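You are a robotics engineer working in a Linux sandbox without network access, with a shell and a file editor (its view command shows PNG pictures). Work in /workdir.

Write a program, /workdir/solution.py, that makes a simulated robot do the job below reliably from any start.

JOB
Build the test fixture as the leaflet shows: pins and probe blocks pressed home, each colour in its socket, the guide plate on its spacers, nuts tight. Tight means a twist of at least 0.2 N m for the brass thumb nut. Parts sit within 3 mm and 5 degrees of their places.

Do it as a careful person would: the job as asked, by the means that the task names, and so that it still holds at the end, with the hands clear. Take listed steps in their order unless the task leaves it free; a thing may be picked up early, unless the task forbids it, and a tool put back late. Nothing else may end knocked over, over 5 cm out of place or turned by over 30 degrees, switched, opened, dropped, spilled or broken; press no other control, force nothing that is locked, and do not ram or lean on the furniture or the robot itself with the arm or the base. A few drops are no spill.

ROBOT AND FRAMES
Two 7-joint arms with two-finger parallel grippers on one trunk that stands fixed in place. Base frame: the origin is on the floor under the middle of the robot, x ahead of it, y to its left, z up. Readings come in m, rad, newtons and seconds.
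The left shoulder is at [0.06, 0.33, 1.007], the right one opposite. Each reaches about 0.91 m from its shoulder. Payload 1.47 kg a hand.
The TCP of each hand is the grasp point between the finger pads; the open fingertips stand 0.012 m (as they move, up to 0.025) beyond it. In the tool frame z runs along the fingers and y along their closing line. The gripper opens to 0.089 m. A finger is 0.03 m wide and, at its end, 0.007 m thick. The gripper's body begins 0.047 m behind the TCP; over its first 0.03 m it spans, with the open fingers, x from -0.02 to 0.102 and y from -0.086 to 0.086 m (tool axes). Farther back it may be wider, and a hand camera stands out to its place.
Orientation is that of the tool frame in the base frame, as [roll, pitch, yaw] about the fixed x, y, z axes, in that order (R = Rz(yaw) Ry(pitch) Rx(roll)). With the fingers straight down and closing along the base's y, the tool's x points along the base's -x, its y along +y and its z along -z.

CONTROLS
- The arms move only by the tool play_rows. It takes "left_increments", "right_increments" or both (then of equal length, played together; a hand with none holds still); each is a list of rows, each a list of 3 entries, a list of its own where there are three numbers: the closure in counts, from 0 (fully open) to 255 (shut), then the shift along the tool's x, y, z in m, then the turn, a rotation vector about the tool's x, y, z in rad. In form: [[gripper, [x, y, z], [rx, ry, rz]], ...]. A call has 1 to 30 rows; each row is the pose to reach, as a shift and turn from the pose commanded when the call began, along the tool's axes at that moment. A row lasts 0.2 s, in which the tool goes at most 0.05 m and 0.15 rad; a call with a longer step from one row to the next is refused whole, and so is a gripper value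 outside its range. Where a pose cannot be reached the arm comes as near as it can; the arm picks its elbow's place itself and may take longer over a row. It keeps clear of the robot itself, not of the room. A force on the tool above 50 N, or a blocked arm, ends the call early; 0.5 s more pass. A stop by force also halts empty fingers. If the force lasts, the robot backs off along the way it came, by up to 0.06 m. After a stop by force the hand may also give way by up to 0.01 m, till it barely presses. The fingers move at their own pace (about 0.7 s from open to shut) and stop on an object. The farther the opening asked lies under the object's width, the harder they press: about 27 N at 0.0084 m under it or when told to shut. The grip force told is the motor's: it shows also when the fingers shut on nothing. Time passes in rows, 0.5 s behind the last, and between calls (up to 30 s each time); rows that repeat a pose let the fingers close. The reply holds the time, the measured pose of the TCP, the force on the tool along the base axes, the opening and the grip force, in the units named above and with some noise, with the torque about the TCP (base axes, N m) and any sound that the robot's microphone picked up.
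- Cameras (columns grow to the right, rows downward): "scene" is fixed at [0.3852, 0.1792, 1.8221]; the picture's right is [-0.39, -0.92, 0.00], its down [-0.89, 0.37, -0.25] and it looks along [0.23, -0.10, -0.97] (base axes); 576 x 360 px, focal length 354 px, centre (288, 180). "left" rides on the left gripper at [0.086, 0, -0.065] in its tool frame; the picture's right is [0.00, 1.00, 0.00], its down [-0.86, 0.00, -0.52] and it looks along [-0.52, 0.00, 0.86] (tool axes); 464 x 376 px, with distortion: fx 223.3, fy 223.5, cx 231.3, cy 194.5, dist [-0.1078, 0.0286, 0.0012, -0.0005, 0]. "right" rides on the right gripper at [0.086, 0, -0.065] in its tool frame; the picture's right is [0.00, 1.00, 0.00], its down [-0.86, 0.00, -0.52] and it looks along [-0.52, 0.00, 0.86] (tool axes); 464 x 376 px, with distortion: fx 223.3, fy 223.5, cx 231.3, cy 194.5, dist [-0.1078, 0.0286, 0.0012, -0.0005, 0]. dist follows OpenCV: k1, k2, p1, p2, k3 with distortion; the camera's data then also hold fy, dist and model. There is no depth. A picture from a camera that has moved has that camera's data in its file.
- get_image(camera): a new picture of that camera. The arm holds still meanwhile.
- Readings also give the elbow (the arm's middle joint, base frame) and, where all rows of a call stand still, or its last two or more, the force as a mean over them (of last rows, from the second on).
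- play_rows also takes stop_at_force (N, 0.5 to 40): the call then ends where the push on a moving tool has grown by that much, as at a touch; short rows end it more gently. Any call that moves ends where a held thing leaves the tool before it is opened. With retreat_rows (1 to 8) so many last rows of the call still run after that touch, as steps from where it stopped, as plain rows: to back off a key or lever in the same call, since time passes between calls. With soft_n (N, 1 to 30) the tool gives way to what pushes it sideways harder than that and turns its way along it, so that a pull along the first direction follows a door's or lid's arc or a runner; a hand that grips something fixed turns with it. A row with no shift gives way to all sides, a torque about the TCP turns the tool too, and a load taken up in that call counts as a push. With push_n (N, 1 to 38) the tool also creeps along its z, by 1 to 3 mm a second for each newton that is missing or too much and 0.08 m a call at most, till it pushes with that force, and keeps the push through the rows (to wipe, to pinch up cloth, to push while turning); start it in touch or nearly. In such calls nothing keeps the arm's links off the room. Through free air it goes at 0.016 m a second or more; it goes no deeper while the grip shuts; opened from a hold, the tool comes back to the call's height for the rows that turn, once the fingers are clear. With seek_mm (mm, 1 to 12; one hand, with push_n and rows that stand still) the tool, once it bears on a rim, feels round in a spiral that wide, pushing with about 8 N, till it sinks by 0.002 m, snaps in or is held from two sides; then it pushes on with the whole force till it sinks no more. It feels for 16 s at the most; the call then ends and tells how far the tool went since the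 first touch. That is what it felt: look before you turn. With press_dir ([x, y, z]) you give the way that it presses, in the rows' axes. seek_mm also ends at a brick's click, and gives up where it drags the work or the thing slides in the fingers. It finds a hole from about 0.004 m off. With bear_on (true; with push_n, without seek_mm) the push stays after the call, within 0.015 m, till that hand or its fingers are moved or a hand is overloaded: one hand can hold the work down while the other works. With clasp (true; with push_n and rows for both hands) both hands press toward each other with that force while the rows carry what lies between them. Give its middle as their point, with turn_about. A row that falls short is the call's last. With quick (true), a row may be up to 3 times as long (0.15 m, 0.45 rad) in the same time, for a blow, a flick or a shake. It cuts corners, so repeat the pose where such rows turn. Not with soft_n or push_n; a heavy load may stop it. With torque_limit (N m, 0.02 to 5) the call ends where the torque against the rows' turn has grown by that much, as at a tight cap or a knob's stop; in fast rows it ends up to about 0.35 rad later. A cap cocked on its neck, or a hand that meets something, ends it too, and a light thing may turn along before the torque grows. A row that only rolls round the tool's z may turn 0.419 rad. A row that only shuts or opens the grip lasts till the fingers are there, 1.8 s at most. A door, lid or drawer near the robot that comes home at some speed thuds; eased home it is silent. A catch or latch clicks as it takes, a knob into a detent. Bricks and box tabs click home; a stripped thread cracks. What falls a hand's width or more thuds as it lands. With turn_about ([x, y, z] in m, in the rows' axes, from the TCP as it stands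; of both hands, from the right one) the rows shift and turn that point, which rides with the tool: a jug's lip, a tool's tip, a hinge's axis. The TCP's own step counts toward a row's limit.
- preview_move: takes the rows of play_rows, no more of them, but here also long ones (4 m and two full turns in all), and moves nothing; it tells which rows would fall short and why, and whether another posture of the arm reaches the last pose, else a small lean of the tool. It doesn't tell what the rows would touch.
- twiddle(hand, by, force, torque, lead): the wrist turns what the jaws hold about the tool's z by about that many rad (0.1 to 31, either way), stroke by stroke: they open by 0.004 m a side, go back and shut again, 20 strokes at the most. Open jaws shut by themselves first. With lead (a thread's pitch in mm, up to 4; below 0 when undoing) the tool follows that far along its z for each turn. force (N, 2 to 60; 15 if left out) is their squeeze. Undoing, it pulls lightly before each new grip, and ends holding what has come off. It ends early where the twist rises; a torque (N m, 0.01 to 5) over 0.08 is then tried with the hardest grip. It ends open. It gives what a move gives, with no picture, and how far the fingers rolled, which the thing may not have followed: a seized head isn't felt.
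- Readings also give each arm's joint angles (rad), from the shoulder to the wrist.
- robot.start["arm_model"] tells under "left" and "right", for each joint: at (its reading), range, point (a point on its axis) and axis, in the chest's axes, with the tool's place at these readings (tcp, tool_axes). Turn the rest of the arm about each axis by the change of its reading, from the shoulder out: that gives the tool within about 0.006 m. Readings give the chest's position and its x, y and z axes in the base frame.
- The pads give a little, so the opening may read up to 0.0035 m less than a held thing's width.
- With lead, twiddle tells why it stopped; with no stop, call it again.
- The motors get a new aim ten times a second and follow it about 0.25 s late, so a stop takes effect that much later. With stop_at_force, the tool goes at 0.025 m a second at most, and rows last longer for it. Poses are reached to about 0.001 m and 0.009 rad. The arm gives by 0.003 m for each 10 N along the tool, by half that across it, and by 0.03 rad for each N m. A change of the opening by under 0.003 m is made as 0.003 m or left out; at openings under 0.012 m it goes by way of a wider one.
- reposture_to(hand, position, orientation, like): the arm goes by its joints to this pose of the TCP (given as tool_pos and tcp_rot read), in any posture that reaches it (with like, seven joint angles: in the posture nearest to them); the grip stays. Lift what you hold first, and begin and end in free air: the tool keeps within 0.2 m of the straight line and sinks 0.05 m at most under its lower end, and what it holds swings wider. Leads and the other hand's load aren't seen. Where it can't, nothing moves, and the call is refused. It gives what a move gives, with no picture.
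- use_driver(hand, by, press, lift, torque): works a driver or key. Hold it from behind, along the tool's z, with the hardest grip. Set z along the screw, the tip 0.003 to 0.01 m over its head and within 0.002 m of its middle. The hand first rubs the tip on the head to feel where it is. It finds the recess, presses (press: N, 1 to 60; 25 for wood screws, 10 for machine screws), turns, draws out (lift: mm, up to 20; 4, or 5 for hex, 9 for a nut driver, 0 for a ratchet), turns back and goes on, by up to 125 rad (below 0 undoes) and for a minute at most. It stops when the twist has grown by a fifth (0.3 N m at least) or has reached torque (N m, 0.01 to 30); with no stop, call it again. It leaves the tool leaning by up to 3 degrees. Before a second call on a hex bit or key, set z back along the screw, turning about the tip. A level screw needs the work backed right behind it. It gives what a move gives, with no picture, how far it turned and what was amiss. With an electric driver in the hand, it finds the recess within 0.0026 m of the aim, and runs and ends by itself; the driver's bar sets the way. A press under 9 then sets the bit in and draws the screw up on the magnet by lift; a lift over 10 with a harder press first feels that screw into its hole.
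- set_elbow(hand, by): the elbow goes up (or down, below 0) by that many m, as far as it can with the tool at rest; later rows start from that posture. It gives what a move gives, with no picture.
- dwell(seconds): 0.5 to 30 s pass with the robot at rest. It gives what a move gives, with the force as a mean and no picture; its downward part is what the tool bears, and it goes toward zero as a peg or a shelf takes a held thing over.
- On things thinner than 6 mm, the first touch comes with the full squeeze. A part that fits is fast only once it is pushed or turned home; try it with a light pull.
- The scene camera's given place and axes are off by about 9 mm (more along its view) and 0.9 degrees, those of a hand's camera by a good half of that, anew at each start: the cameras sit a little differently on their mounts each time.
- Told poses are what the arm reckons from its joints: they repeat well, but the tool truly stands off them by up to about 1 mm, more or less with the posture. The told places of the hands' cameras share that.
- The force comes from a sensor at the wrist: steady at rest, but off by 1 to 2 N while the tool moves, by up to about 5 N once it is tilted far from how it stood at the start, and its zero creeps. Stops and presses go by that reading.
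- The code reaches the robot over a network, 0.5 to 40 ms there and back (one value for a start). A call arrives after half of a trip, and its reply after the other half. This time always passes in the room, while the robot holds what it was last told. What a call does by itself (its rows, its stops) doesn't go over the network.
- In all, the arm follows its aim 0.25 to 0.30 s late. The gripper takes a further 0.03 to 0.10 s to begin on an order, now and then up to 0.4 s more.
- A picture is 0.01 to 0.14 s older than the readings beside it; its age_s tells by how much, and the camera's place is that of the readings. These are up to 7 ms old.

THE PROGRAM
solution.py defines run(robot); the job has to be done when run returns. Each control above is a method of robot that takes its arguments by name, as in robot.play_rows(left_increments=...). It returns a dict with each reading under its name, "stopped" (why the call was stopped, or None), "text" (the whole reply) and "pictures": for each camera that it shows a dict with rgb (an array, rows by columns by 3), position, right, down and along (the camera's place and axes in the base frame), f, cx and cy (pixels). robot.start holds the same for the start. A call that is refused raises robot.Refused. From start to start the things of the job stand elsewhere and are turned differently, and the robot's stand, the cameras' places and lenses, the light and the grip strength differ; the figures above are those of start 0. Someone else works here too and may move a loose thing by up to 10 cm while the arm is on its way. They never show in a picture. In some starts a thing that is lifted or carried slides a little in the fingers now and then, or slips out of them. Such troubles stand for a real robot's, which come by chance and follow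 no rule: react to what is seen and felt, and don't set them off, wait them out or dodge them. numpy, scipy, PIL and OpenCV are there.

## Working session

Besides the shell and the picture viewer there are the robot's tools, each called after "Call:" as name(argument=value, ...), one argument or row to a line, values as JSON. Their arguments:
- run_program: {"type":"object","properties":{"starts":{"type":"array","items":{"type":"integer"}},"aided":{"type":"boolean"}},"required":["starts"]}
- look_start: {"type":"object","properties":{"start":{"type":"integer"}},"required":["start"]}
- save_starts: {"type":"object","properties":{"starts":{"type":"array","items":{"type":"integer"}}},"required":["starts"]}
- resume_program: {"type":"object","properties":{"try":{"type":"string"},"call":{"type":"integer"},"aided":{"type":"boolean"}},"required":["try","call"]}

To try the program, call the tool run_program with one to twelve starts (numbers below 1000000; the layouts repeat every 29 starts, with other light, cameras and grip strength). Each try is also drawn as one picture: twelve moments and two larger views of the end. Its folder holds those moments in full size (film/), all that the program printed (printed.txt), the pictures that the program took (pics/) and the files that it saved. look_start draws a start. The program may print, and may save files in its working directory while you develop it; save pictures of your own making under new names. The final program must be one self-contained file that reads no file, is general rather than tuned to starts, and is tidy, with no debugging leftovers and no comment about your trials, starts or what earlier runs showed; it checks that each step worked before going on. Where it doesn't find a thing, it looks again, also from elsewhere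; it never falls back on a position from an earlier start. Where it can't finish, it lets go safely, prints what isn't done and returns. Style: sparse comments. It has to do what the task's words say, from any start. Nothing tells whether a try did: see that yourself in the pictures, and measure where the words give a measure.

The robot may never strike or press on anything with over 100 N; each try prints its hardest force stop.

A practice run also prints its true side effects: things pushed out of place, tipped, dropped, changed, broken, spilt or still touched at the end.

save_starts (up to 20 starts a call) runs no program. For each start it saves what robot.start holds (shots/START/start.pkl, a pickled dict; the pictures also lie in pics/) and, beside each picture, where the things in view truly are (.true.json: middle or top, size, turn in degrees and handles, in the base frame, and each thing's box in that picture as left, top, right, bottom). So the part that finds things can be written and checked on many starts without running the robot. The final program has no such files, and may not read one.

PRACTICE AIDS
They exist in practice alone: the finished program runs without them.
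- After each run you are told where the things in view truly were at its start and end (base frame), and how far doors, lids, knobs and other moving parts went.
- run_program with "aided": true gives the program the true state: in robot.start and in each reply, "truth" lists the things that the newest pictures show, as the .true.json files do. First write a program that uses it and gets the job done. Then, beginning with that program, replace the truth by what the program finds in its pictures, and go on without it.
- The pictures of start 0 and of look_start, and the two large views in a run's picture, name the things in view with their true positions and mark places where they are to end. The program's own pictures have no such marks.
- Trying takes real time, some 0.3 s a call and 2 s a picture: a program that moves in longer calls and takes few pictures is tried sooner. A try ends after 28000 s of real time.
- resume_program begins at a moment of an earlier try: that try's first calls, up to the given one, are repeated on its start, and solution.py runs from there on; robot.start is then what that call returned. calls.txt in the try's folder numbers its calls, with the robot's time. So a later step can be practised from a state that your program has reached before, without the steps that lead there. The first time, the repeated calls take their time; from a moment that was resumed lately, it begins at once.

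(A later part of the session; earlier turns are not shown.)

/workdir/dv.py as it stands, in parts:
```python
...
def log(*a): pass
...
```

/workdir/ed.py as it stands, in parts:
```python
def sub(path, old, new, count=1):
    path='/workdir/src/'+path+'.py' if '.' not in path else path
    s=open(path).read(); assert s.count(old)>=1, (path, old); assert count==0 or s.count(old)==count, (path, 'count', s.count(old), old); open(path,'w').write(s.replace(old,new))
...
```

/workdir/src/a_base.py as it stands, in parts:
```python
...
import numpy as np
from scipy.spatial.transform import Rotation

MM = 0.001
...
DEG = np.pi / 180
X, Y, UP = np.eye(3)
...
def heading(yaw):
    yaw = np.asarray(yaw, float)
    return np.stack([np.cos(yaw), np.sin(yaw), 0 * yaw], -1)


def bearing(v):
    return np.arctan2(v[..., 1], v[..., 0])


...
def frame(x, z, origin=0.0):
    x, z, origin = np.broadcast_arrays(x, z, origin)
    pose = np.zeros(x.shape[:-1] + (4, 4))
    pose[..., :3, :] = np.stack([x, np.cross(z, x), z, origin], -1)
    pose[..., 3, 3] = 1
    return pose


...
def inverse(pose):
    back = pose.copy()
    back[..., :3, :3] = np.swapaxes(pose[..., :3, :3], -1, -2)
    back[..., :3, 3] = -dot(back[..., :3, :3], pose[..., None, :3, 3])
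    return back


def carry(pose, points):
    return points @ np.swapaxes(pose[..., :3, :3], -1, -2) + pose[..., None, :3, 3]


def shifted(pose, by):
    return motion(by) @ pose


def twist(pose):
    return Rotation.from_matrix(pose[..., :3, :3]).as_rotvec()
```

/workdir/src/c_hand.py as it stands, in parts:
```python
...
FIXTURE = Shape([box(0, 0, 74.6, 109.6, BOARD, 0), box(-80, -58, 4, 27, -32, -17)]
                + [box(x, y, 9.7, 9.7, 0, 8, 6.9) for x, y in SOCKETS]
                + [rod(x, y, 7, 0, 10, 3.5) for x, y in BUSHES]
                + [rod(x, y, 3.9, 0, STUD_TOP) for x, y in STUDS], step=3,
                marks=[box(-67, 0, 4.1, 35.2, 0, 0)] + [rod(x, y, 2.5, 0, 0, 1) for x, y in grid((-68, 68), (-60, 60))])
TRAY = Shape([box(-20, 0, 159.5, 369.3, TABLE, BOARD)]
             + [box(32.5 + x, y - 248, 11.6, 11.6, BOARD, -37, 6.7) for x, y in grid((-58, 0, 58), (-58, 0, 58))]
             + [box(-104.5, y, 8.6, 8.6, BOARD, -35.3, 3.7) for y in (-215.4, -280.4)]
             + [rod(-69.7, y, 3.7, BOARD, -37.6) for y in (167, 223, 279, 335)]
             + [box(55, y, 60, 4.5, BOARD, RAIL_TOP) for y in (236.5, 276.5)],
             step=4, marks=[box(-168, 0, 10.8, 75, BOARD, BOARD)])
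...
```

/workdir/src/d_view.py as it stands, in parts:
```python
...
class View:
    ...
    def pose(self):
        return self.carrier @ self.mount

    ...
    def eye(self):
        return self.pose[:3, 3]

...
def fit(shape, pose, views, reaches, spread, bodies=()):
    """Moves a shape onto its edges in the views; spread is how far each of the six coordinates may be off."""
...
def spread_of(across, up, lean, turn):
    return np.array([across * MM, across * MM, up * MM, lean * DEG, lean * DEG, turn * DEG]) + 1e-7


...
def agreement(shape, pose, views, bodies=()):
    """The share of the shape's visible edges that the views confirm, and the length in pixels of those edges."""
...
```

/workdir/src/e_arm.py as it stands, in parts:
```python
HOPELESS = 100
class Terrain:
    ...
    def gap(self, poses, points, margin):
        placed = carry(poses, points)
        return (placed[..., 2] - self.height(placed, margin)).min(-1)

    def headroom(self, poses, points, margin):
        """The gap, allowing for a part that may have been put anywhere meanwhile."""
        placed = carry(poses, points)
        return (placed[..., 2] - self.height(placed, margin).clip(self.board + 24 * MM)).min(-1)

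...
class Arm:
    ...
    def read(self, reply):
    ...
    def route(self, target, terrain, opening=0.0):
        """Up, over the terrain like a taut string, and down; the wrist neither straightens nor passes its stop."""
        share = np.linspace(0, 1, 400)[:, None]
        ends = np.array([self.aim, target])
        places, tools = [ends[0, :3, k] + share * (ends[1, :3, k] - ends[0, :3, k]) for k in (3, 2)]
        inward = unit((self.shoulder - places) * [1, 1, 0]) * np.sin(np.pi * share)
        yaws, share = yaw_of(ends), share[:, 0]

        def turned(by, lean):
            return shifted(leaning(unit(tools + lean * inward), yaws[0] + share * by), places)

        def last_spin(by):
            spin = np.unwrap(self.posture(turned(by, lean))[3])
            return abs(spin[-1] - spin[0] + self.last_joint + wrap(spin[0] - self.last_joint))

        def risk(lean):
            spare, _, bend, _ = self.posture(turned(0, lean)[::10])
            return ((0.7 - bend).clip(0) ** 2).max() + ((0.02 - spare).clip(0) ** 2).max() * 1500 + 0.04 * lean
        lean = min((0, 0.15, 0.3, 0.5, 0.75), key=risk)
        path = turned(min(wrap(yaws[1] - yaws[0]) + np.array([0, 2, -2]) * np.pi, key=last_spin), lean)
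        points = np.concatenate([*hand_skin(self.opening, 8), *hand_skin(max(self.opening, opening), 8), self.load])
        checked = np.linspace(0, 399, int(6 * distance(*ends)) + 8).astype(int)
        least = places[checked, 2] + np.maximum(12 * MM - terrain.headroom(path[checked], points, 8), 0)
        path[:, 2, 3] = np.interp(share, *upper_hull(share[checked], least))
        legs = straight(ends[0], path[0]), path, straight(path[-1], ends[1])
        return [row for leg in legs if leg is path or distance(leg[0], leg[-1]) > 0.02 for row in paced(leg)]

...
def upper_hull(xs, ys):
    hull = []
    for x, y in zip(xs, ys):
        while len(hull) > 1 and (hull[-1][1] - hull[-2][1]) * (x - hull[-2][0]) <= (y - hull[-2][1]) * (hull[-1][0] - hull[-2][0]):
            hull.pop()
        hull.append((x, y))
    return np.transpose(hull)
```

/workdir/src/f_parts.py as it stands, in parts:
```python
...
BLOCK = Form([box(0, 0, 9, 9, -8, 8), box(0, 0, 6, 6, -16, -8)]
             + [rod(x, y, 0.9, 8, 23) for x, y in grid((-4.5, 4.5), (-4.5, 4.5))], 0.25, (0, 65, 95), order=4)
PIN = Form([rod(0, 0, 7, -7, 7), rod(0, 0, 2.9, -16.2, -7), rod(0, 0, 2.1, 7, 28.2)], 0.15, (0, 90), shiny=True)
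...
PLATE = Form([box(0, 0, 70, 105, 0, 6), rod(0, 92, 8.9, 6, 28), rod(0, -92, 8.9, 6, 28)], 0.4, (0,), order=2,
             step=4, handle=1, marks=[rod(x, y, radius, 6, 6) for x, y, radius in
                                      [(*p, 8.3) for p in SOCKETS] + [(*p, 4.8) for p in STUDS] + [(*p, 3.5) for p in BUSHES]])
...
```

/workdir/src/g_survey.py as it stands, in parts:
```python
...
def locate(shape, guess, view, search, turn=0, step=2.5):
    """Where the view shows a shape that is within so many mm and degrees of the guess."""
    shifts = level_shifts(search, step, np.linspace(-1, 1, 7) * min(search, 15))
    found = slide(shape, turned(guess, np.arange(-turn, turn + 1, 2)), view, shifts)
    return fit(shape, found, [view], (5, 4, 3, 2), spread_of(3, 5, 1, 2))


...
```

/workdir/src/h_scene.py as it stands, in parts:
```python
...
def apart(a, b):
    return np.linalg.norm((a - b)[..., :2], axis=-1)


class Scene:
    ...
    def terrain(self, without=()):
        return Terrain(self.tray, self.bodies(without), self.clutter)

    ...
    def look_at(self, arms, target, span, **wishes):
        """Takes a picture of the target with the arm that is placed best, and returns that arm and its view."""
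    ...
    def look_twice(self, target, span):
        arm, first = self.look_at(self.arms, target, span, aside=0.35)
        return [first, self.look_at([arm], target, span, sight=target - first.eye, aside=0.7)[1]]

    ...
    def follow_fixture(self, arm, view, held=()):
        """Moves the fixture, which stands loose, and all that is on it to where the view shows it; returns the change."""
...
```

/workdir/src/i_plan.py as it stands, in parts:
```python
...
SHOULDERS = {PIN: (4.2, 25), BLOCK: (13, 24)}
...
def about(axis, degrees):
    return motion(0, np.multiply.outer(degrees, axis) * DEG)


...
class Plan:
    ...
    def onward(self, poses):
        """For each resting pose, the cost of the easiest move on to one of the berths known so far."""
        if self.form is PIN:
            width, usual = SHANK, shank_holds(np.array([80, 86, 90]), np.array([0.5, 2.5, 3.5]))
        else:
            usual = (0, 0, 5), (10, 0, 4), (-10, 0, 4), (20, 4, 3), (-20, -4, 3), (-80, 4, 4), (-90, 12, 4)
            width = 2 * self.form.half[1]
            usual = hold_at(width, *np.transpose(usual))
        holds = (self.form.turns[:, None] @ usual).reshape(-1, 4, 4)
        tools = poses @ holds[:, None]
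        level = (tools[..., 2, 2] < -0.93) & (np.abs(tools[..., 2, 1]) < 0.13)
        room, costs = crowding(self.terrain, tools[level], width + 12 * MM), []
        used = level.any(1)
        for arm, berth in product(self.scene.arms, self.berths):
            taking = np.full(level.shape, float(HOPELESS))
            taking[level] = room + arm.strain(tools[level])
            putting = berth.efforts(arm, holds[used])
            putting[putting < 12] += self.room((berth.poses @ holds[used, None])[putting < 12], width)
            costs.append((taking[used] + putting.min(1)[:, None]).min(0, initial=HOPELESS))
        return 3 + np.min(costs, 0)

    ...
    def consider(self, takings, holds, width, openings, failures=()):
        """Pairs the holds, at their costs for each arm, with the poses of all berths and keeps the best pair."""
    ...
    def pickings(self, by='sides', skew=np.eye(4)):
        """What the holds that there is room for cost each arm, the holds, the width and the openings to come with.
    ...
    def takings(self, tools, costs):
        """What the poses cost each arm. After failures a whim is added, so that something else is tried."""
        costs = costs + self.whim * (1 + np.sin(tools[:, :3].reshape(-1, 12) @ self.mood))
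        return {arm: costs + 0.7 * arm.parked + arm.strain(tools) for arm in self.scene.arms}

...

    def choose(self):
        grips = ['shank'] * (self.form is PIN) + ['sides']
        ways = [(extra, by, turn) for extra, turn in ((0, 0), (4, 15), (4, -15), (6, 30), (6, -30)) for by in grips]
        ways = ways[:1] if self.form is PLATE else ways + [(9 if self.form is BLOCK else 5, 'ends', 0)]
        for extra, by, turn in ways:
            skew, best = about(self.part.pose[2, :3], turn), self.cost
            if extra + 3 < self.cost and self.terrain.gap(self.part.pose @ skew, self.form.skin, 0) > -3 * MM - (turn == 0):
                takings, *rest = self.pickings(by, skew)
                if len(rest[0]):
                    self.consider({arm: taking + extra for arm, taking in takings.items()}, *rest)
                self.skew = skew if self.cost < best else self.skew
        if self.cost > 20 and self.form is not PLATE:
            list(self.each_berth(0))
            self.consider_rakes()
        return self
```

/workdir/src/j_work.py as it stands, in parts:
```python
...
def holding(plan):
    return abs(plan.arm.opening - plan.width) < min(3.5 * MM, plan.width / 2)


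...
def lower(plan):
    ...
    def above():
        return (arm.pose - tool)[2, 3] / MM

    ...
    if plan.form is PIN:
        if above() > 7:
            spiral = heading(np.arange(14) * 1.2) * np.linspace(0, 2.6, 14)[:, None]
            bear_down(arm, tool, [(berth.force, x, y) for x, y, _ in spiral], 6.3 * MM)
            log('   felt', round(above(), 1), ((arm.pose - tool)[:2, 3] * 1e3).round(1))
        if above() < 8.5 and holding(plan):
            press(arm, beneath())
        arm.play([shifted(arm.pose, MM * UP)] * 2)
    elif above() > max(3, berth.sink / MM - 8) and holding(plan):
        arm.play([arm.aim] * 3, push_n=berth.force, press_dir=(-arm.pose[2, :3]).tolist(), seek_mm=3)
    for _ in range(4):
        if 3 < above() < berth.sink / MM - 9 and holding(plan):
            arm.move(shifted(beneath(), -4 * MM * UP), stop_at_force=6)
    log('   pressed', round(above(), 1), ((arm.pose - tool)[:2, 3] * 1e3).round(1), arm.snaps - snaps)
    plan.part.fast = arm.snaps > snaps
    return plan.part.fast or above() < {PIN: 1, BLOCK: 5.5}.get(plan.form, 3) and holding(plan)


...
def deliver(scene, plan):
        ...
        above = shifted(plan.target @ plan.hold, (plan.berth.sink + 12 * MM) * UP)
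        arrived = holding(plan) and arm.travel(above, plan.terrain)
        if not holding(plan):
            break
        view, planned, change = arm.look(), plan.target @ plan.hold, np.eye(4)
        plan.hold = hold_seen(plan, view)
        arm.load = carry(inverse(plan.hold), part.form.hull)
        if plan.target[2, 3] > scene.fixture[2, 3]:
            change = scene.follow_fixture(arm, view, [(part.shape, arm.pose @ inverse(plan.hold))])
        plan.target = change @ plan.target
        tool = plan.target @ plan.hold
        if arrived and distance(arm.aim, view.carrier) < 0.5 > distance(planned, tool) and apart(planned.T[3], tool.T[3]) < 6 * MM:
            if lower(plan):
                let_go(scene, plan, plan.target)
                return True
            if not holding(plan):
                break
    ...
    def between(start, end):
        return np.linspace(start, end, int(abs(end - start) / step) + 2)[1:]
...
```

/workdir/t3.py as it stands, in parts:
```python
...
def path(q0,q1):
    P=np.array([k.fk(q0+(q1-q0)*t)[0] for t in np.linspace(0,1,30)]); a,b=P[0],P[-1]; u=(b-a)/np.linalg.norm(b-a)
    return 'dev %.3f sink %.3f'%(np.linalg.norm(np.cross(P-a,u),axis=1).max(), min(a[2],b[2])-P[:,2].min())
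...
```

```bash
cd /workdir && cat src/h_scene.py; cat dev_tail.py dev_full.py; cat q1.py; cat lg.sh
```

```text
class Unfinished(Exception):
    pass


def apart(a, b):
    return np.linalg.norm((a - b)[..., :2], axis=-1)


class Scene:
    """What is known of the bench, and the looks that keep it up to date."""

    def __init__(self, robot):
        self.robot, self.arms = robot, [Arm(robot, 'left'), Arm(robot, 'right')]
        self.fixture = self.tray = motion([0.6, 0, DECK_HEIGHT])
        self.leaflet = self.colours = self.clutter = self.clear = None
        self.loose, self.fitted, self.mishaps = [], [], []

    def at(self, x, y, z):
        return self.fixture @ motion(np.array([x, y, z]) * MM)

    def bodies(self, without=()):
        large = [(FIXTURE, self.fixture), (TRAY, self.tray)] + [(LEAFLET, self.leaflet)] * (self.leaflet is not None)
        return large + [(part.shape, part.pose) for part in self.loose + self.fitted if part not in without]

    def terrain(self, without=()):
        return Terrain(self.tray, self.bodies(without), self.clutter)

    def park(self, arm):
        if not arm.parked:
            arm.travel(shifted(leaning(-UP, arm.side * 0.8), arm.shoulder + [0.17, arm.side * 0.17, 0.05]), self.terrain())
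            arm.parked = True

    def use(self, arm):
        for other in self.arms:
            if other is not arm:
                self.park(other)

    def look_at(self, arms, target, span, **wishes):
        """Takes a picture of the target with the arm that is placed best, and returns that arm and its view."""
        terrain = self.terrain()
        options = [(*arm.vantage(target, span, terrain, **wishes), arm) for arm in arms]
        cost, pose, arm = min(options, key=lambda option: option[0] + 1.5 * option[2].parked)
        if cost < HOPELESS:
            self.use(arm)
            arm.travel(pose, terrain, None if len(arm.load) else STROKE)
        return arm, arm.look()

    def look_twice(self, target, span):
        arm, first = self.look_at(self.arms, target, span, aside=0.35)
        return [first, self.look_at([arm], target, span, sight=target - first.eye, aside=0.7)[1]]

    def overview(self):
        for arm in sorted(self.arms, key=lambda a: -a.side * a.pose[1, 3]):
            self.park(arm)
        picture = self.robot.get_image(camera='scene')['pictures']['scene']
        return View(picture, camera_pose(picture), np.eye(4))

    def sweep(self, arm, spun=1):
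        places = [(self.tray @ motion(np.array([x, arm.side * y, BOARD]) * MM))[:3, 3] for x, y, _ in SWEEP]
        return [self.look_at([arm], place, 0.26, spin=spun * row[2])[1] for place, row in zip(places, SWEEP)]

    def acquaint(self, arm):
        """Calibrates the arm's camera on the fixture and sweeps its half of the tray; None where they disagree."""
        told, views = arm.mount, []
        for span, aside, spin in ((0.26, 0, -1.7), (0.22, 0.6, -1.7), (0.22, 0.6, 0), (0.22, 0.6, 1.7)):
            search, turn = (20, 0) if views else (55, 6)
            views.append(self.look_at([arm], self.fixture[:3, 3], span, aside=aside, spin=spin)[1])
            align(views[-1], self.fixture, locate(FIXTURE, self.fixture, views[-1], search, turn))
            arm.mount, (self.fixture,) = calibrate(views, [(FIXTURE, self.fixture)], told, spread_of(search - 5, 8, 0, 4))
            self.tray = self.fixture
        log('   acquaint', arm.name, self.fixture[:3, 3], [round(agreement(FIXTURE, self.fixture, [view])[0], 2) for view in views])
        if min(agreement(FIXTURE, self.fixture, [view])[0] for view in views) < 0.42:
            arm.mount = told
            return None
        views += self.sweep(arm)
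        arm.mount, (self.fixture, self.tray) = calibrate(views, self.bodies()[:2], arm.mount, spread_of(3, 3, 0, 1))
        return views

    def find_kit(self, wide):
        """Finds the fixture and the tray, brings both arms into agreement on them and returns all views taken."""
        left, right = self.arms
        for attempt in range(5):
            view = self.look_at([self.arms[attempt % 2]], self.tray[:3, 3], 0.4)[1] if attempt > 1 else wide
            guess = find_deck(view)
            if guess is None:
                continue
            self.fixture = self.tray = guess
            first = self.acquaint(left)
            kit = self.fixture, self.tray
            second = first and self.acquaint(right)
            if second:
                offset = (kit[0] - self.fixture)[:3, 3]
                right.correct(offset)
                for view in second:
                    view.carrier = shifted(view.carrier, offset)
                self.fixture, self.tray = kit
                return first + second
        raise Unfinished('the fixture was not found')

    def find_leaflet(self, views):
        def looks():
            yield from views[::-1]
            for y in (-80, -220, 60, -20, 200):
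                yield self.look_at(self.arms, self.at(200, y, -20)[:3, 3], 0.33, sight=np.array([0.6, 0, -0.8]))[1]
        readings = []
        for reading in filter(None, (read_leaflet(view, self.tray) for view in looks())):
            self.leaflet, self.colours = reading
            if self.colours in readings:
                break
            readings.append(self.colours)
        if not readings:
            raise Unfinished('the leaflet could not be read')

    def survey(self):
        wide = self.overview()
        views = self.find_kit(wide)
        align(wide, self.fixture, locate(FIXTURE, self.fixture, wide, 55, 4))
        calibrate([wide], self.bodies()[:2], wide.mount, spread_of(0, 0, 0, 0))
        self.find_leaflet(views)
        self.clutter, self.clear = find_clutter([wide] + views, self.tray, self.leaflet)
        self.loose = list(filter(None, [find_plate([wide] + views[4:10], self.tray)]))
        self.recognise(views, self.tray[:3, 3], 0.6)

    def recognise(self, views, spot, radius, close=False):
        """Renews what is known of the small loose parts around the spot, and returns what seems to be right at it."""
        small = [part for part in self.loose if part.form is not PLATE]
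        near = [part for part in small if apart(part.place, spot) < radius + 10 * MM and (close or not part.sure)]
        ground = Terrain(self.tray, self.bodies(small))
        points = np.argwhere(self.clear) * CELL + ground.origin
        points = points[(apart(points, spot[:2]) < radius) & (points[:, 0] < self.tray[0, 3] + 0.28)]
        points = np.c_[points, ground.height(points, -20) + 10 * MM]
        points = points[ground.height(points, 8) < self.fixture[2, 3] + 0.065]
        found = detect(views, points, ground, self.bodies(near), [part for part in near if part.sure or close and part.share])
        for part in found:
            clearly = part.share > part.form.enough + 0.06 + 0.1 * (self.astray(part) > 0)
            part.sure = part.fresh = close and (part.sure or clearly)
        kept = [part for part in found if part.sure or not close]
        for part in near:
            shown = apart(part.place, spot) < radius - 10 * MM and any(view.shows(part.place[None])[0] for view in views)
            if shown or any(apart(part.place, other.place) < 15 * MM for other in kept):
                self.loose.remove(part)
        self.loose += kept
        log('   seen', [(p.name, ((p.place - self.fixture[:3, 3]) * 1e3).round().tolist(), round(float(p.share), 2)) for p in kept if p.share])
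        return [part for part in found if apart(part.place, spot) < 20 * MM]

    def examine(self, part):
        """Renews what is known of the part and its neighbours from close by; a doubtful one gets a third look."""
        if part.form is PLATE:
            found = find_plate(self.look_twice(part.place, 0.27), self.tray)
            self.loose.remove(part)
            if found:
                found.sure = found.fresh = True
                self.loose.append(found)
            return
        views = self.look_twice(part.place, 0.14)
        if any(not other.sure and other.share for other in self.recognise(views, part.place, 45 * MM, close=True)):
            sight = unit(part.place - views[0].eye) + unit(part.place - views[1].eye)
            views.append(self.look_at(self.arms, part.place, 0.14, sight=sight, aside=0.6)[1])
            self.recognise(views, part.place, 45 * MM, close=True)

    def search_around(self, spot, name):
        """Looks for a part that has fallen or been moved; failing that, it is most likely right at the spot."""
        spot = np.r_[spot[:2], self.terrain().height(spot, -20)]
        self.recognise(self.look_twice(spot, 0.25), spot, 0.135)
        self.loose.append(Part(name, motion(spot + 7 * MM * UP)))

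    def search_again(self, name, spun):
        views = [view for arm in sorted(self.arms, key=lambda a: a.parked) for view in self.sweep(arm, spun)]
        if name == 'plate':
            self.loose += filter(None, [find_plate(views, self.tray)])
            return
        for part in self.loose:
            part.sure = False
        self.recognise(views, self.tray[:3, 3], 0.6)

    def astray(self, part):
        """How far the part lies beyond the tray's surroundings."""
        outside = np.abs(carry(inverse(self.tray), part.place)[0] - TRAY.middle[0]) - TRAY.half[0]
        return max(outside[:2].max() - 30 * MM, 0)

    def promise(self, part, name, goal):
        """How good a lead this is for a part of that name that is wanted at the goal."""
        certainty = min(part.share / part.form.enough, 1.5)
        if part.name != name:
            return 0.3 - 0.2 * certainty - 4 * self.astray(part)
        trouble = sum(apart(part.place, place) < 12 * MM for place in self.mishaps)
        bother = 0.6 * apart(part.place, goal) + 0.35 * min(trouble, 2) + 4 * self.astray(part)
        return 1.1 + part.fresh + certainty / 4 + 0.2 * part.sure - bother

    def find(self, name, goal):
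        """A loose part of this name that has just been seen from close by."""
        for spun, least in ((-1, 0.04), (1, -0.15), (-2, -0.4), (None, -0.8)):
            for _ in range(16):
                leads = [part for part in self.loose if part.name == name or not part.sure and name != 'plate' != part.name]
                lead = max(leads, key=lambda part: self.promise(part, name, goal), default=None)
                if lead is None or self.promise(lead, name, goal) < least:
                    break
                if lead.fresh:
                    return lead
                self.examine(lead)
                if lead in self.loose:
                    self.loose.remove(lead)
                if lead.sure and name != 'plate' and not any(part.fresh and part.name == name for part in self.loose):
                    self.search_around(lead.place, 'unknown')
            if spun:
                self.search_again(name, spun)
        raise Unfinished(f'no loose {name} was found')

    def confirm(self, part, view, spread=spread_of(1.5, 0.2, 1, 3)):
        """The part as the view shows it near its supposed pose, or None where it is not there."""
        bodies = self.bodies([part])
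        if view.shows(carry(part.pose, part.form.hull), bodies).mean() < 0.25:
            return part
        evidence = Evidence(part.place, {view: 0}, bodies)
        pose = evidence.refine(part.form, part.pose, spread)
        share = evidence.rate(part.form, pose)[0]
        keep('confirm', view, part, bodies)
        log('   confirm', part.name, ((pose - part.pose)[:3, 3] * 1e3).round(1), (twist(pose @ inverse(part.pose)) / DEG).round(1), round(share, 2))
        return Part(part.name, pose, share) if share > part.form.still_there else None

    def follow_fixture(self, arm, view, held=()):
        """Moves the fixture, which stands loose, and all that is on it to where the view shows it; returns the change."""
        bodies = [*self.bodies(), *held]
        seen = fit(FIXTURE, self.fixture, [view], (6, 4, 2, 1), spread_of(2, 0.4, 0, 0.7), bodies)
        share, length = agreement(FIXTURE, seen, [view], bodies)
        log('   fixture', ((seen - self.fixture)[:3, 3] * 1e3).round(1), (twist(seen) / DEG).round(2), round(share, 2), round(length))
        if length > 800 and share < 0.3:
            view = self.look_at([arm], self.fixture[:3, 3], 0.28, aside=0.3)[1]
            seen = locate(FIXTURE, self.fixture, view, 110, 20, 5)
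            share, length = agreement(FIXTURE, seen, [view], self.bodies()[2:])
        if length < 800 or share < 0.3:
            return np.eye(4)
        change = shifted(seen, (self.fixture - seen)[2, 3] * UP) @ inverse(self.fixture)
        for part in self.fitted + [part for part in self.loose if part.place[2] > self.fixture[2, 3]]:
            part.pose = change @ part.pose
        self.fixture = change @ self.fixture
        return change
import pickle as _pickle, time as _time, traceback as _tb, zlib as _zlib
np.set_printoptions(precision=4, suppress=True, linewidth=200, legacy='1.25')
_LOG = open('log.txt', 'a'); _KEPT = open('kept.pkl', 'ab'); _SPY = [None]
def log(*a):
    print(*a, file=_LOG); _LOG.flush()
class Spy:
    def __init__(s, robot, n=0):
        s._r = robot; s.start = robot.start; s.Refused = robot.Refused; s.n = n; s.truth = robot.start.get('truth'); s.t0 = _time.time(); s.t = 0; _SPY[0] = s
    def __getattr__(s, name):
        f = getattr(s._r, name)
        def call(**kw):
            try: r = f(**kw)
            except s.Refused as e:
                log('  REFUSED', name, e); raise
            s.n += 1; s.t = r.get('t', s.t)
            if r.get('truth'): s.truth = r['truth']
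            hand = kw.get('hand') or kw.get('camera') or ('left' if 'left_increments' in kw else 'right')
            short = ' '.join(str(len(v)) if 'increments' in k else f'{k}={np.round(v, 2) if not isinstance(v, str) else v}' for k, v in kw.items() if k not in ('hand', 'camera'))
            if name == 'get_image': log(f'  #{s.n} pic {hand}'); return r
            log(f"  #{s.n} t={s.t:.0f} {hand[0]} {name[:4]} {short} p={r.get(hand + '_tool_pos')} op={r.get(hand + '_opening')} F={r.get(hand + '_contact_force')} q={np.round(r.get(hand + '_joint angles', 0), 1).tolist()}", (r.get('stopped') or '')[:170], r.get('heard') or '')
            return r
        return call
def pack(view, truth=None):
    return dict(rgb=view.rgb.astype(np.uint8), carrier=view.carrier, focal=view.focal, centre=view.centre, dist=view.dist, mount=view.mount,
                fingers=view.fingers and view.fingers.prisms, truth=truth)
def _named(bodies):
    names = {FIXTURE: 'FIXTURE', TRAY: 'TRAY', LEAFLET: 'LEAFLET', PLATE.shape: 'PLATE.shape', PIN.shape: 'PIN.shape', BLOCK.shape: 'BLOCK.shape', NUT.shape: 'NUT.shape', SPACER.shape: 'SPACER.shape'}
    return [(names[s], p) for s, p in bodies]
def keep(tag, view, part, bodies):
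    s = _SPY[0]; near = [t for t in s.truth or [] if np.linalg.norm(t['centre'] - part.place) < .025 and part.name.split()[0] in t['name']]
    _pickle.dump(dict(tag=tag, n=s.n, view=pack(view, s.truth), name=part.name, pose=part.pose, bodies=_named(bodies)), _KEPT); _KEPT.flush()
    if near:
        mid = carry(part.pose, np.array([[0, 0, (part.form.head - part.form.foot) / 2]]))[0]
        log('      truth', tag, ((near[0]['centre'] - mid) * 1e3).round(1), 'tilt', near[0]['tilt'], 'vs', round(float(np.degrees(np.arccos(part.pose[2, 2].clip(-1, 1))))))
def snapshot(scene, tag):
    s = _SPY[0]; parts = lambda ps: [(p.name, p.pose, p.share, p.sure, p.fresh) for p in ps]
    state = dict(n=s.n, fixture=scene.fixture, tray=scene.tray, leaflet=scene.leaflet, colours=scene.colours, clutter=scene.clutter, clear=scene.clear, loose=parts(scene.loose), fitted=parts(scene.fitted),
                 arms=[{k: v for k, v in vars(a).items() if k not in ('robot', 'reply')} for a in scene.arms])
    open(f'snap_{tag}.pkl', 'wb').write(_zlib.compress(_pickle.dumps(state), 1)); log(f'== {tag} call {s.n} t={s.t:.0f} real={_time.time() - s.t0:.0f}')
def restore(path, robot):
    d = _pickle.loads(_zlib.decompress(open(path, 'rb').read())); scene = Scene.__new__(Scene); scene.robot = robot; scene.arms = []
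    for a in d.pop('arms'):
        arm = Arm.__new__(Arm); vars(arm).update(a); arm.robot = robot; arm.snaps = 0; scene.arms.append(arm)
    for k in ('loose', 'fitted'):
        ps = []
        for name, pose, share, sure, fresh in d[k]:
            p = Part(name, pose, share); p.sure, p.fresh = sure, fresh; ps.append(p)
        d[k] = ps
    n = d.pop('n'); vars(scene).update(d); scene.mishaps = []
    if hasattr(robot, 'n'): robot.n = n
    return scene
def describe(P, full=True):
    if P.arm is None: return 'NONE'
    hd = P.hold; g = inverse(hd)[:3, 3]; al = np.degrees(np.arccos(-hd[2, 2].clip(-1, 1))) * np.sign(hd[2, 0] + 1e-9); w = P.width or P.opening - .006
    kind = 'RAKE' if P.rake is not None else 'G' if P.berth.home else 'R' if P.berth.lean < 1 else 'S'
    return f"{P.arm.name[0]}{kind}{P.cost:.1f}" + 'END' * bool(abs(hd[2, 1]) > .9 and P.rake is None) + (f'skew{np.degrees(np.linalg.norm(twist(P.skew))):.0f}' if distance(P.skew, np.eye(4)) > .1 else '') + (f"[a{al:.0f} x{g[0]*1e3:.0f} d{(fingertip(w)-g[2])*1e3:.0f}{'t' if P.opening < w + .008 else ''}]" if full else '')
def run(robot):
    import json
    cfg = json.load(open('/workdir/cfg.json')); spy = Spy(robot); steps = None
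    try:
        if cfg.get('snap'):
            scene = restore('/workdir/' + cfg['snap'], spy)
        else:
            scene = Scene(spy); scene.survey()
        steps = [s for k, s in enumerate(steps_of(scene.colours)) if k not in cfg.get('skip', [])][len(scene.fitted):][:cfg.get('steps', 99)]
        assemble(scene, steps)
        snapshot(scene, 'end')
        for arm in scene.arms: scene.park(arm)
    except Exception as e:
        log(_tb.format_exc()); print('FAILED', repr(e)[:200])
    print('left', steps and len(steps), 't', round(spy.t), 'real', round(_time.time() - spy.t0))
from dv import *
import sys,copy
STUCK=[]
def mkscene(n,seed=0):
    if os.path.exists(f'data/snap{n}.pkl'):
        sc=restore(f'data/snap{n}.pkl',None); known=[(p.name,p.pose,p.share) for p in sc.loose]; K=sc.fixture
    else:
        sc=Scene(FakeRobot()); K=true_kit(n); sc.fixture=sc.tray=K
        sc.leaflet=sc.at(215,-80,-7)@motion(0,-LEAFLET_LEAN*Y); known=pickle.load(open(f'data/s{n}.pkl','rb')) if os.path.exists(f'data/s{n}.pkl') else []
    sc.mishaps=[]; sc.colours=[dict(b='blue',r='red',y='yellow')[c] for c in 'brbybrryy']
    T=json.load(open(f'shots/{n}/pics/000_scene.true.json'))['things']; rnd=np.random.default_rng(seed)
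    sc.loose=[Part('plate',sc.at(55,256.3,-34))]; G=sc.terrain()
    for t in T:
        w=t['name'].split(); name=w[0]+' block' if w[-1]=='block' else w[-1]
        if name not in FORMS or name=='plate': continue
        c=np.array(t['centre']); f=FORMS[name]
        k=[p for nm,p,_ in known if nm==name and np.linalg.norm(p[:3,3]-c)<.012]
        if k: sc.loose.append(Part(name,k[0])); continue
        best=None
        for yaw in ([t['yaw']+180] if f is BLOCK and t['tilt']==90 else [])+list(rnd.uniform(0,360,30)):
            p=motion(c,Rotation.from_euler('ZY',[yaw,t['tilt']],degrees=True).as_rotvec())
            p=p@motion(-(f.head-f.foot)/2*UP); g=abs(G.gap(p,f.skin,0))
            if best is None or g<best[0]-.0007: best=g,p
        sc.loose.append(Part(name,G.rested(best[1],f.skin))); sc.loose[-1].guess=1
    nuts=sorted([(s,p) for nm,p,s in known if nm=='nut' and s>.5 and min(apart(p[:3,3],q.place) for q in sc.loose)>.018],key=lambda k:-k[0])
    sc.loose+=[Part('nut',p) for s,p in nuts[:4]]
    return sc
def go(n):
    sc=mkscene(n); out=[]; tt=0; moves=0; worst=0
    steps=[('pin',b) for b in BUSHES]+[(c+' block',s) for c in COLOURS for s,k in zip(SOCKETS,sc.colours) if k==c]+[('spacer',s) for s in STUDS]+[('plate',(0,0))]+[('nut',s) for s in STUDS]
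    steps=steps[:int(os.environ.get('K',99))]
    def aside(scene,part):
        txt=f'   aside {part.name} {((part.place-sc.fixture[:3,3])*1e3).round()[:2]}'
        for k in range(3):
            P=Plan(scene,part,None).choose(); txt+=' '+describe(P,V)
            if P.arm is None: break
            if P.rake is None: part.pose=P.target; break
            part.pose=P.terrain.rested(shifted(part.pose,P.rake-5*MM*unit(P.rake)),part.form.skin)
        out.append(txt)
    import dv; dv.set_aside=aside; clear_ahead(sc,steps)
    for name,seat in steps:
        if not any(p.name==name for p in sc.loose): continue
        part=min([p for p in sc.loose if p.name==name],key=lambda p:apart(p.place,sc.at(*seat,0)[:3,3])); txt=''; odd=False
        where=((part.place-sc.fixture[:3,3])*1e3).round()[:2].astype(int).tolist()
        for k in range(6):
            t0=time.time(); P=Plan(sc,part,seat); ok=P.choose().arm; tt+=time.time()-t0
            if not ok: txt+=f' STUCK'; odd=True; break
            for a in sc.arms: a.parked=a is not P.arm
            txt+=' '+describe(P,V); moves+=1
            if P.rake is not None: part.pose=P.terrain.rested(shifted(part.pose,P.rake-5*MM*unit(P.rake)),part.form.skin); txt+=str((P.rake[:2]*1e3).round()); odd=True; continue
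            berth=P.berth; part.pose=P.target; odd|=P.cost>17 or berth.home and P.cost>7 or k>2
            if berth.home: break
        else: odd=True
        part.pose=sc.at(*seat,SEATS[part.form][0]-7.5*(name=='nut'))
        sc.loose.remove(part); sc.fitted.append(part)
        if odd or V: out.append('   '+'?'*hasattr(part,'guess')+f'{name} {where}->{seat}:{txt}')
    return '\n'.join([f'{n} {sc.fixture[:2,3]} moves {moves} cpu {tt:.0f} mem {__import__("resource").getrusage(0).ru_maxrss>>10}']+out)
V='v' in sys.argv
if __name__=='__main__':
    for n in sys.argv[1:]:
        if n!='v': print(go(int(n)),flush=True)
#!/bin/bash
# usage: lg.sh run from to  -> compact log
sed -n "/^== $2 /,/^== ${3:-zzz} /p" runs/$1/log.txt | grep -v "spot \|pic \|set_\|truth " | sed 's/ q=\[[^]]*\]//; s/stopped in row [0-9]* ([a-z]* hand): //; s/; the commanded.*one//; s/the force on the tool changed.*/FORCE/; s/press_dir=\[[^]]*\] //' | cut -c1-${W:-150} | if [ -z "$V" ]; then grep -v "^  #"; else cat; fi
```

```bash
cd /workdir && ls runs/035* runs/035*/ | head -20; V=1 W=230 ./lg.sh 035*49* 8 9 2>/dev/null | head -60; grep -h "pressed" runs/035*/*/log.txt runs/035*/log.txt 2>/dev/null | awk '{print $2, $NF}' | sort -k2,2n -k1,1n | uniq -c | awk '{printf "%s×%s/%s ", $1,$2,$3}'
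```

```text
runs/035_start29:
calls.txt
film
film.png
kept.pkl
log.txt
pics
printed.txt
snap_0.pkl
solution.py

runs/035_start29/:
calls.txt
film
film.png
kept.pkl
log.txt
pics
printed.txt
snap_0.pkl
== 8 call 658 t=923 real=1398
  #659 t=924 r play 5 p=[0.5253, -0.0164, 0.8257] op=0.0889 F=[0.5, -0.2, 0.4]  
  #660 t=925 r play 1 p=[0.5256, -0.0169, 0.8253] op=0.0889 F=[0.3, -0.1, 0.1]  
  #662 t=927 r play 8 p=[0.533, -0.0197, 0.8285] op=0.0889 F=[-0.1, 0.0, 0.0]  
  #663 t=928 r play 1 p=[0.5331, -0.0197, 0.8285] op=0.0889 F=[0.2, 0.2, -0.1]  
   seen [('yellow block', [-139.0, 11.0, -37.0], 0.36)]
>> plan yellow block [-139.   11.  -37.] rS13.3skew30[a90 x-12 d5]
  #665 t=938 r play 6 p=[0.5683, -0.0082, 0.8312] op=0.0423 F=[0.1, 0.3, -0.3]  
  #666 t=939 r play 1 p=[0.5682, -0.0082, 0.8313] op=0.0423 F=[0.1, 0.2, -0.1]  
   confirm yellow block [ 0.5  0.4 -0.3] [-0.3  1.8 -2.4] 0.31
  #668 t=940 r play 2 p=[0.5691, -0.0079, 0.8185] op=0.0423 F=[0.1, -0.2, 0.3]  
  #669 t=942 r play 2 stop_at_force=5 p=[0.5686, -0.0078, 0.7862] op=0.0423 F=[0.0, 0.1, 0.0]  
   approach off [-0.2 -0.1 -0.4]
  #670 t=943 r play 1 p=[0.5687, -0.0078, 0.7864] op=0.0185 F=[-0.1, 0.1, 0.2]  
  #671 t=944 r play 2 p=[0.5688, -0.0077, 0.8115] op=0.0185 F=[0.1, 0.2, -0.3]  
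  #672 t=949 r play 21 p=[0.7133, -0.1298, 0.8438] op=0.0178 F=[1.0, -0.2, 0.2]  
  #673 t=950 r play 1 p=[0.7131, -0.1298, 0.8434] op=0.0178 F=[0.9, -0.3, 0.0]  
   in hand [-0.4 -0.  -1.5] [-0.2  0.5  0.3] 0.05
   fixture [0.  0.2 0.6] [0.   0.   0.11] 0.55 1873
  #675 t=951 r play 1 p=[0.7139, -0.1289, 0.8363] op=0.0178 F=[0.4, -0.3, -0.2]  
  #676 t=952 r play 2 stop_at_force=4 p=[0.7141, -0.1289, 0.8361] op=0.0178 F=[0.4, -0.1, 0.3] FORCE
   lowered 4.6 [0.7 0.2]
  #677 t=952 r play 1 p=[0.7137, -0.129, 0.8359] op=0.0259 F=[0.4, 0.0, 0.2]  
  #678 t=954 r play 3 p=[0.7129, -0.1288, 0.8809] op=0.0259 F=[0.6, -0.1, -0.4]  
  #679 t=954 r play 1 p=[0.7131, -0.1288, 0.881] op=0.0259 F=[0.3, 0.1, -0.2]  
   confirm yellow block [1.5 0.  0.1] [-0.8 -1.6 -0.7] 0.39
>> plan yellow block [ 20. -90.  16.] rG0.7[a5 x4 d5]
  #681 t=960 r play 18 p=[0.7087, -0.1098, 0.8842] op=0.0301 F=[0.2, 0.3, 0.2]  
  #682 t=960 r play 1 p=[0.7085, -0.1102, 0.8833] op=0.0301 F=[0.3, 0.0, 0.2]  
   confirm yellow block [-0.3 -0.1 -0.3] [-1.6 -0.   1.3] 0.48
  #684 t=961 r play 2 p=[0.7083, -0.1103, 0.8707] op=0.0301 F=[-0.1, 0.5, 0.3]  
  #685 t=963 r play 2 stop_at_force=5 p=[0.7085, -0.1104, 0.8391] op=0.0301 F=[0.3, 0.3, 0.1]  
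   approach off [-0.3 -0.5  0.4]
  #686 t=964 r play 1 p=[0.7081, -0.1106, 0.8389] op=0.0185 F=[0.6, 0.2, 0.5]  
  #687 t=965 r play 2 p=[0.7087, -0.1099, 0.8637] op=0.0185 F=[0.0, -0.5, -0.3]  
  #688 t=967 r play 6 p=[0.6878, 0.0224, 0.8585] op=0.0185 F=[0.3, 0.0, 0.0]  
  #689 t=968 r play 1 p=[0.6878, 0.022, 0.8583] op=0.0185 F=[0.1, 0.0, 0.0]  
   in hand [-0.5  0.2 -0. ] [-0.5  0.4  0. ] 0.32
   fixture [ 0.  -0.3  0.2] [0.   0.   0.02] 0.69 2892
  #691 t=969 r play 1 p=[0.6883, 0.0215, 0.8529] op=0.0185 F=[0.6, 0.4, 0.1]  
  #692 t=969 r play 1 p=[0.6879, 0.0211, 0.8513] op=0.0185 F=[0.5, 0.1, -0.2]  
  #693 t=970 r play 1 p=[0.688, 0.0211, 0.8513] op=0.0185 F=[0.6, 0.2, -0.2]  
  #694 t=971 r play 1 p=[0.6895, 0.0214, 0.8522] op=0.0185 F=[0.2, 0.1, -0.2]  
  #695 t=972 r play 2 stop_at_force=4 p=[0.6889, 0.0218, 0.8474] op=0.0178 F=[-1.3, 0.1, 0.7] FORCE
   lowered 8.5 [-0.3  0.3]
  #696 t=989 r play 3 push_n=20 seek_mm=3 p=[0.6868, 0.0226, 0.8428] op=0.0178 F=[-4.9, -5.4, 9.8]  
   pressed 3.9 [-2.4  1.1] 0
  #697 t=991 r play 1 p=[0.6868, 0.0224, 0.8429] op=0.0259 F=[0.2, 0.1, 0.2]  
  #698 t=992 r play 3 p=[0.6858, 0.0269, 0.8814] op=0.0259 F=[0.1, 0.0, 0.0]  
  #699 t=993 r play 1 p=[0.6859, 0.0269, 0.8812] op=0.0259 F=[0.0, 0.1, 0.0]  
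  #700 t=994 r play 1 p=[0.6865, 0.0233, 0.8874] op=0.0259 F=[0.2, 0.1, 0.2]  
  #701 t=994 r play 1 p=[0.6865, 0.0235, 0.8876] op=0.0259 F=[0.4, 0.0, 0.1]  
   confirm yellow block [-6.   1.2  0.1] [-2.2 -1.6 -1.7] 0.41
>> plan yellow block [-6. 43. 16.] rG0.8[a5 x4 d5]
  #703 t=997 r play 2 p=[0.6837, 0.023, 0.8839] op=0.0301 F=[0.0, -0.1, 0.0]  
  #704 t=998 r play 1 p=[0.6836, 0.0229, 0.8839] op=0.0301 F=[0.1, 0.1, 0.1]  
   confirm yellow block [-0.1 -0.3 -0.3] [-1.7 -3.6 -2.4] 0.49
  #706 t=998 r play 2 p=[0.6834, 0.0232, 0.8706] op=0.0301 F=[0.3, -0.1, 0.2]  
  #707 t=1000 r play 2 stop_at_force=5 p=[0.6834, 0.0231, 0.8391] op=0.0301 F=[0.2, 0.0, 0.0]  
   approach off [0.  0.3 0.4]
2×-0.8/0 1×-0.6/0 1×-0.5/0 1×-0.4/0 3×-0.3/0 2×-0.1/0 2×0.1/0 1×0.3/0 2×0.4/0 2×0.6/0 1×0.7/0 2×0.8/0 2×1.2/0 1×1.5/0 1×1.9/0 1×2.2/0 1×3.9/0 1×-3.6/1 1×-3.4/1 1×-2.6/1 1×-1.8/1 1×-1.4/1 1×-1.0/1 1×-0.5/1 2×-0.4/1 1×-0.3/1 1×-0.2/1 1×-0.1/1 1×0.0/1 1×0.2/1 3×0.4/1 3×0.5/1 6×0.6/1 5×0.7/1 3×0.8/1 3×0.9/1 1×1.2/1 1×1.3/1 1×2.9/1 
```

```bash
cd /workdir && cp -r src src_bak_035 && cat ed.py && python3 - <<'EOF'
from ed import *
sub('a_base',"from scipy.spatial.transform import Rotation","from scipy.ndimage import maximum_filter1d\nfrom scipy.spatial.transform import Rotation")
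sub('e_arm',"""        least = places[checked, 2] + np.maximum(12 * MM - terrain.headroom(path[checked], points, 8), 0)
        path[:, 2, 3] = np.interp(share, *upper_hull(share[checked], least))
""","""        needed = places[checked, 2] + 12 * MM - terrain.headroom(path[checked], points, 8)
        needed = maximum_filter1d(needed, 15, mode='nearest')  # the arm cuts the corners between rows
        path[:, 2, 3] = np.interp(share, *upper_hull(share[checked], np.maximum(places[checked, 2], needed)))
""")
between('h_scene','    def follow_fixture(',None,'') if False else None
s=open('src/h_scene.py').read()
k=s.index('    def follow_fixture(')
s=s[:k]+'''    def follow_fixture(self, view, held=(), least=0.0):
        """Moves the fixture, which stands loose, and all on it to where the view shows it, and returns the change.

        A shift of less than `least` is ignored.
        """
        bodies = [*self.bodies(), *held]
        seen = fit(FIXTURE, self.fixture, [view], (6, 4, 2, 1), spread_of(2, 0.4, 0, 0.7), bodies)
        share, length = agreement(FIXTURE, seen, [view], bodies)
        log('   fixture', ((seen - self.fixture)[:3, 3] * 1e3).round(1), (twist(seen) / DEG).round(2), round(share, 2), round(length))
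        if length > 800 and share < 0.3:
            view = self.look_at([arm for arm in self.arms if not arm.parked], self.fixture[:3, 3], 0.28, aside=0.3)[1]
            seen = locate(FIXTURE, self.fixture, view, 110, 24, 5)
            share, length = agreement(FIXTURE, seen, [view], self.bodies()[2:])
            log('   fixture anew', ((seen - self.fixture)[:3, 3] * 1e3).round(1), (twist(seen) / DEG).round(2), round(share, 2), round(length))
        if length < 800 or share < 0.3 or apart(seen[:3, 3], self.fixture[:3, 3]) < least:
            return np.eye(4)
        seen = frame(heading(bearing(seen[:3, 0])), UP, np.r_[seen[:2, 3], self.fixture[2, 3]])
        change = seen @ inverse(self.fixture)
        for part in self.fitted + list(filter(self.aboard, self.loose)):
            part.pose = change @ part.pose
        self.fixture = seen
        return change
'''
open('src/h_scene.py','w').write(s)
sub('h_scene',"""    def astray(self, part):
        \"\"\"How far the part lies beyond the tray's surroundings.\"\"\"
        outside = np.abs(carry(inverse(self.tray), part.place)[0] - TRAY.middle[0]) - TRAY.half[0]
        return max(outside[:2].max() - 30 * MM, 0)
""","""    def aboard(self, part):
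        \"\"\"Whether the part lies on the fixture.\"\"\"
        place = carry(inverse(self.fixture), part.place)[0]
        return place[2] > 0 and (np.abs(place) < FIXTURE.half[0] + 10 * MM)[:2].all()

    def astray(self, part):
        \"\"\"How far the part lies beyond the tray's surroundings; the tray's label, whose print misleads, counts as such.\"\"\"
        place = carry(inverse(self.tray), part.place)[0]
        outside = np.abs(place - TRAY.middle[0]) - TRAY.half[0]
        return max(outside[:2].max() - 30 * MM, 30 * MM * (place[0] < -152 * MM and abs(place[1]) < 85 * MM))
""")
sub('h_scene',"return 1.1 + part.fresh + certainty / 4 + 0.2 * part.sure - bother","return 1.1 + part.fresh + self.aboard(part) + certainty / 4 + 0.2 * part.sure - bother")
sub('h_scene',"""        views = self.look_twice(part.place, 0.14)
        if any(""","""        views = self.look_twice(part.place, 0.14)
        self.follow_fixture(views[0], least=4 * MM)
        if any(""")
s=open('src/j_work.py').read().replace('follow_fixture(arm, ','follow_fixture('); open('src/j_work.py','w').write(s)
sub('j_work',"elif above() > max(3, berth.sink / MM - 8) and holding(plan):","elif (plan.form is BLOCK or above() > max(3, berth.sink / MM - 8)) and arm.snaps == snaps and holding(plan):")
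sub('j_work',"{PIN: 1, BLOCK: 5.5}.get(plan.form, 3)","(1.2 if plan.form in SHOULDERS else 3)")
sub('i_plan',"putting.min(1)[:, None]","putting.min(1, initial=HOPELESS)[:, None]")
sub('i_plan',"usual = (0, 0, 5), (10, 0, 4), (-10, 0, 4), (20, 4, 3), (-20, -4, 3), (-80, 4, 4), (-90, 12, 4)",
 "usual = [(pitch, across, 4) for pitch in (0, 10, -10, 20, -20) for across in (-8, 0, 8)] + [(-80, 4, 4), (-90, 12, 4)]")
between('i_plan',"    def choose(self):","        if self.cost > 20 and self.form is not PLATE:",'''    def choose(self):
        up, grips = self.part.pose[2, :3], ['shank'] * (self.form is PIN) + ['sides']
        turns = (0, 0), (4, 15), (4, -15), (6, 30), (6, -30)
        ways = [(extra, by, about(up, turn)) for extra, turn in turns for by in grips]
        if self.form is BLOCK and abs(up[2]) < 0.5:
            ways += [(7, 'sides', shifted(about(UP, roll), 2.5 * MM * up)) for roll in (20, -20)]
        ways = ways[:1] if self.form is PLATE else ways + [(9 if self.form is BLOCK else 5, 'ends', np.eye(4))]
        for extra, by, skew in ways:
            best, room = self.cost, self.terrain.gap(self.part.pose @ skew, self.form.skin, 0) > -3 * MM
            if extra + 3 < self.cost and (room or by == 'ends' or not extra):
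                takings, *rest = self.pickings(by, skew)
                if len(rest[0]):
                    self.consider({arm: taking + extra for arm, taking in takings.items()}, *rest)
                self.skew = skew if self.cost < best else self.skew
''')
EOF
tail -22 src/i_plan.py; grep -n "follow_fixture" src/*.py | cut -c1-150; cat dv.py | head -40
```

```text
def sub(path, old, new, count=1):
    path='/workdir/src/'+path+'.py' if '.' not in path else path
    s=open(path).read(); assert s.count(old)>=1, (path, old); assert count==0 or s.count(old)==count, (path, 'count', s.count(old), old); open(path,'w').write(s.replace(old,new))
def between(path, start, end, new):
    path='/workdir/src/'+path+'.py' if '.' not in path else path
    s=open(path).read(); i=s.index(start); j=s.index(end,i) if end else len(s); open(path,'w').write(s[:i]+new+s[j:])
            if cost < self.cost:
                self.cost, self.arm, self.opening, self.rake = cost, arm, 0.0, sweeps[best]
                self.hold, self.skew = inverse(part.pose) @ starts[best], np.eye(4)

    def choose(self):
        up, grips = self.part.pose[2, :3], ['shank'] * (self.form is PIN) + ['sides']
        turns = (0, 0), (4, 15), (4, -15), (6, 30), (6, -30)
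        ways = [(extra, by, about(up, turn)) for extra, turn in turns for by in grips]
        if self.form is BLOCK and abs(up[2]) < 0.5:
            ways += [(7, 'sides', shifted(about(UP, roll), 2.5 * MM * up)) for roll in (20, -20)]
        ways = ways[:1] if self.form is PLATE else ways + [(9 if self.form is BLOCK else 5, 'ends', np.eye(4))]
        for extra, by, skew in ways:
            best, room = self.cost, self.terrain.gap(self.part.pose @ skew, self.form.skin, 0) > -3 * MM
            if extra + 3 < self.cost and (room or by == 'ends' or not extra):
                takings, *rest = self.pickings(by, skew)
                if len(rest[0]):
                    self.consider({arm: taking + extra for arm, taking in takings.items()}, *rest)
                self.skew = skew if self.cost < best else self.skew
        if self.cost > 20 and self.form is not PLATE:
            list(self.each_berth(0))
            self.consider_rakes()
        return self
src/h_scene.py:156:        self.follow_fixture(views[0], least=4 * MM)
src/h_scene.py:228:    def follow_fixture(self, view, held=(), least=0.0):
src/j_work.py:147:            change = scene.follow_fixture(view, [(part.shape, arm.pose @ inverse(plan.hold))])
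src/j_work.py:195:    tool = scene.follow_fixture(arm.look()) @ tool
src/j_work.py:241:    scene.follow_fixture(arm.look())
import json,glob,os,pickle,time
for _f in sorted(glob.glob('/workdir/src/[a-z]_*.py')): exec(compile(open(_f).read(),_f,'exec'))
CAM=frame(np.array([0,1.,0]),unit(np.array([-.5164,0,.8564])),np.array([.086,0,-.065]))
def loadpic(p):
    c=json.load(open(p+'.json')); c['rgb']=cv2.imread(p+'.png')[:,:,::-1].copy(); return c
def draw(view,linesets,s=3,crop=None):
    im=cv2.resize(np.clip(view.rgb,0,255).astype(np.uint8)[:,:,::-1],None,fx=s,fy=s,interpolation=cv2.INTER_CUBIC)
    for k,lines in enumerate(linesets):
        if not len(lines): continue
        e=(view.project(lines.mean(1))+.5+.5j)*s-.5-.5j
        for a in e: cv2.circle(im,(int(a.real*16),int(a.imag*16)),12,[(255,0,255),(0,0,255),(0,255,0),(255,255,0)][k%4],-1,cv2.LINE_AA,4)
    if crop is not None:
        x0,y0,x1,y1=[int(c*s) for c in crop]; P=int(400*s); im=cv2.copyMakeBorder(im,P,P,P,P,0)[y0+P:y1+P,x0+P:x1+P]
    return im
def tile(ims,cols,dst):
    H=max(i.shape[0] for i in ims); W=max(i.shape[1] for i in ims)
    ims=[cv2.copyMakeBorder(i,0,H-i.shape[0],0,W-i.shape[1],0) for i in ims]
    while len(ims)%cols: ims.append(ims[0]*0)
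    cv2.imwrite(dst,np.vstack([np.hstack(ims[i:i+cols]) for i in range(0,len(ims),cols)]))
np.set_printoptions(precision=2,suppress=True,linewidth=200)
def unpack(d):
    pic=dict(rgb=d['rgb'],f=d['focal'][0],fy=d['focal'][1],cx=d['centre'].real+.5,cy=d['centre'].imag+.5,dist=d['dist'])
    v=View(pic,d['carrier'],d['mount'],d['fingers'] and Shape(d['fingers'],50)); v.truth=d.get('truth'); v.arm=d.get('arm'); return v
def load_survey(p):
    d=pickle.load(open(p,'rb')); return unpack(d['wide']),[unpack(v) for v in d['views']],d['kit'],d['start']
def truth_of(wide,views):
    out=[]
    for t in [t for v in [wide]+views for t in (v.truth or [])]:
        if not any(o['name']==t['name'] and np.linalg.norm(np.subtract(o['centre'],t['centre']))<.004 for o in out): out.append(t)
    return out
def dataset(n):
    d=pickle.load(open(f'/workdir/data/{n}.pkl','rb')); return unpack(d['wide']),[unpack(v) for v in d['views']],d['kit'],d['truth'],d['start']
def runviews(run,arm,k=None):
    out=[]
    for p in sorted(glob.glob(f'/workdir/{run}/pics/*_{arm}.json'))[1:][:k]:
        c=loadpic(p[:-5]); out.append(View(c,camera_pose(c)@inverse(CAM),CAM,Shape(finger_prisms(STROKE)+HOUSING[:1],50)))
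    return out
def true_kit(n):
    t=[t for t in json.load(open(f'/workdir/shots/{n%29}/pics/000_scene.true.json'))['things'] if 'plate' in t['name']][0]
    return motion(np.r_[np.array(t['centre'][:2])-[.055,.2563],.804])
```

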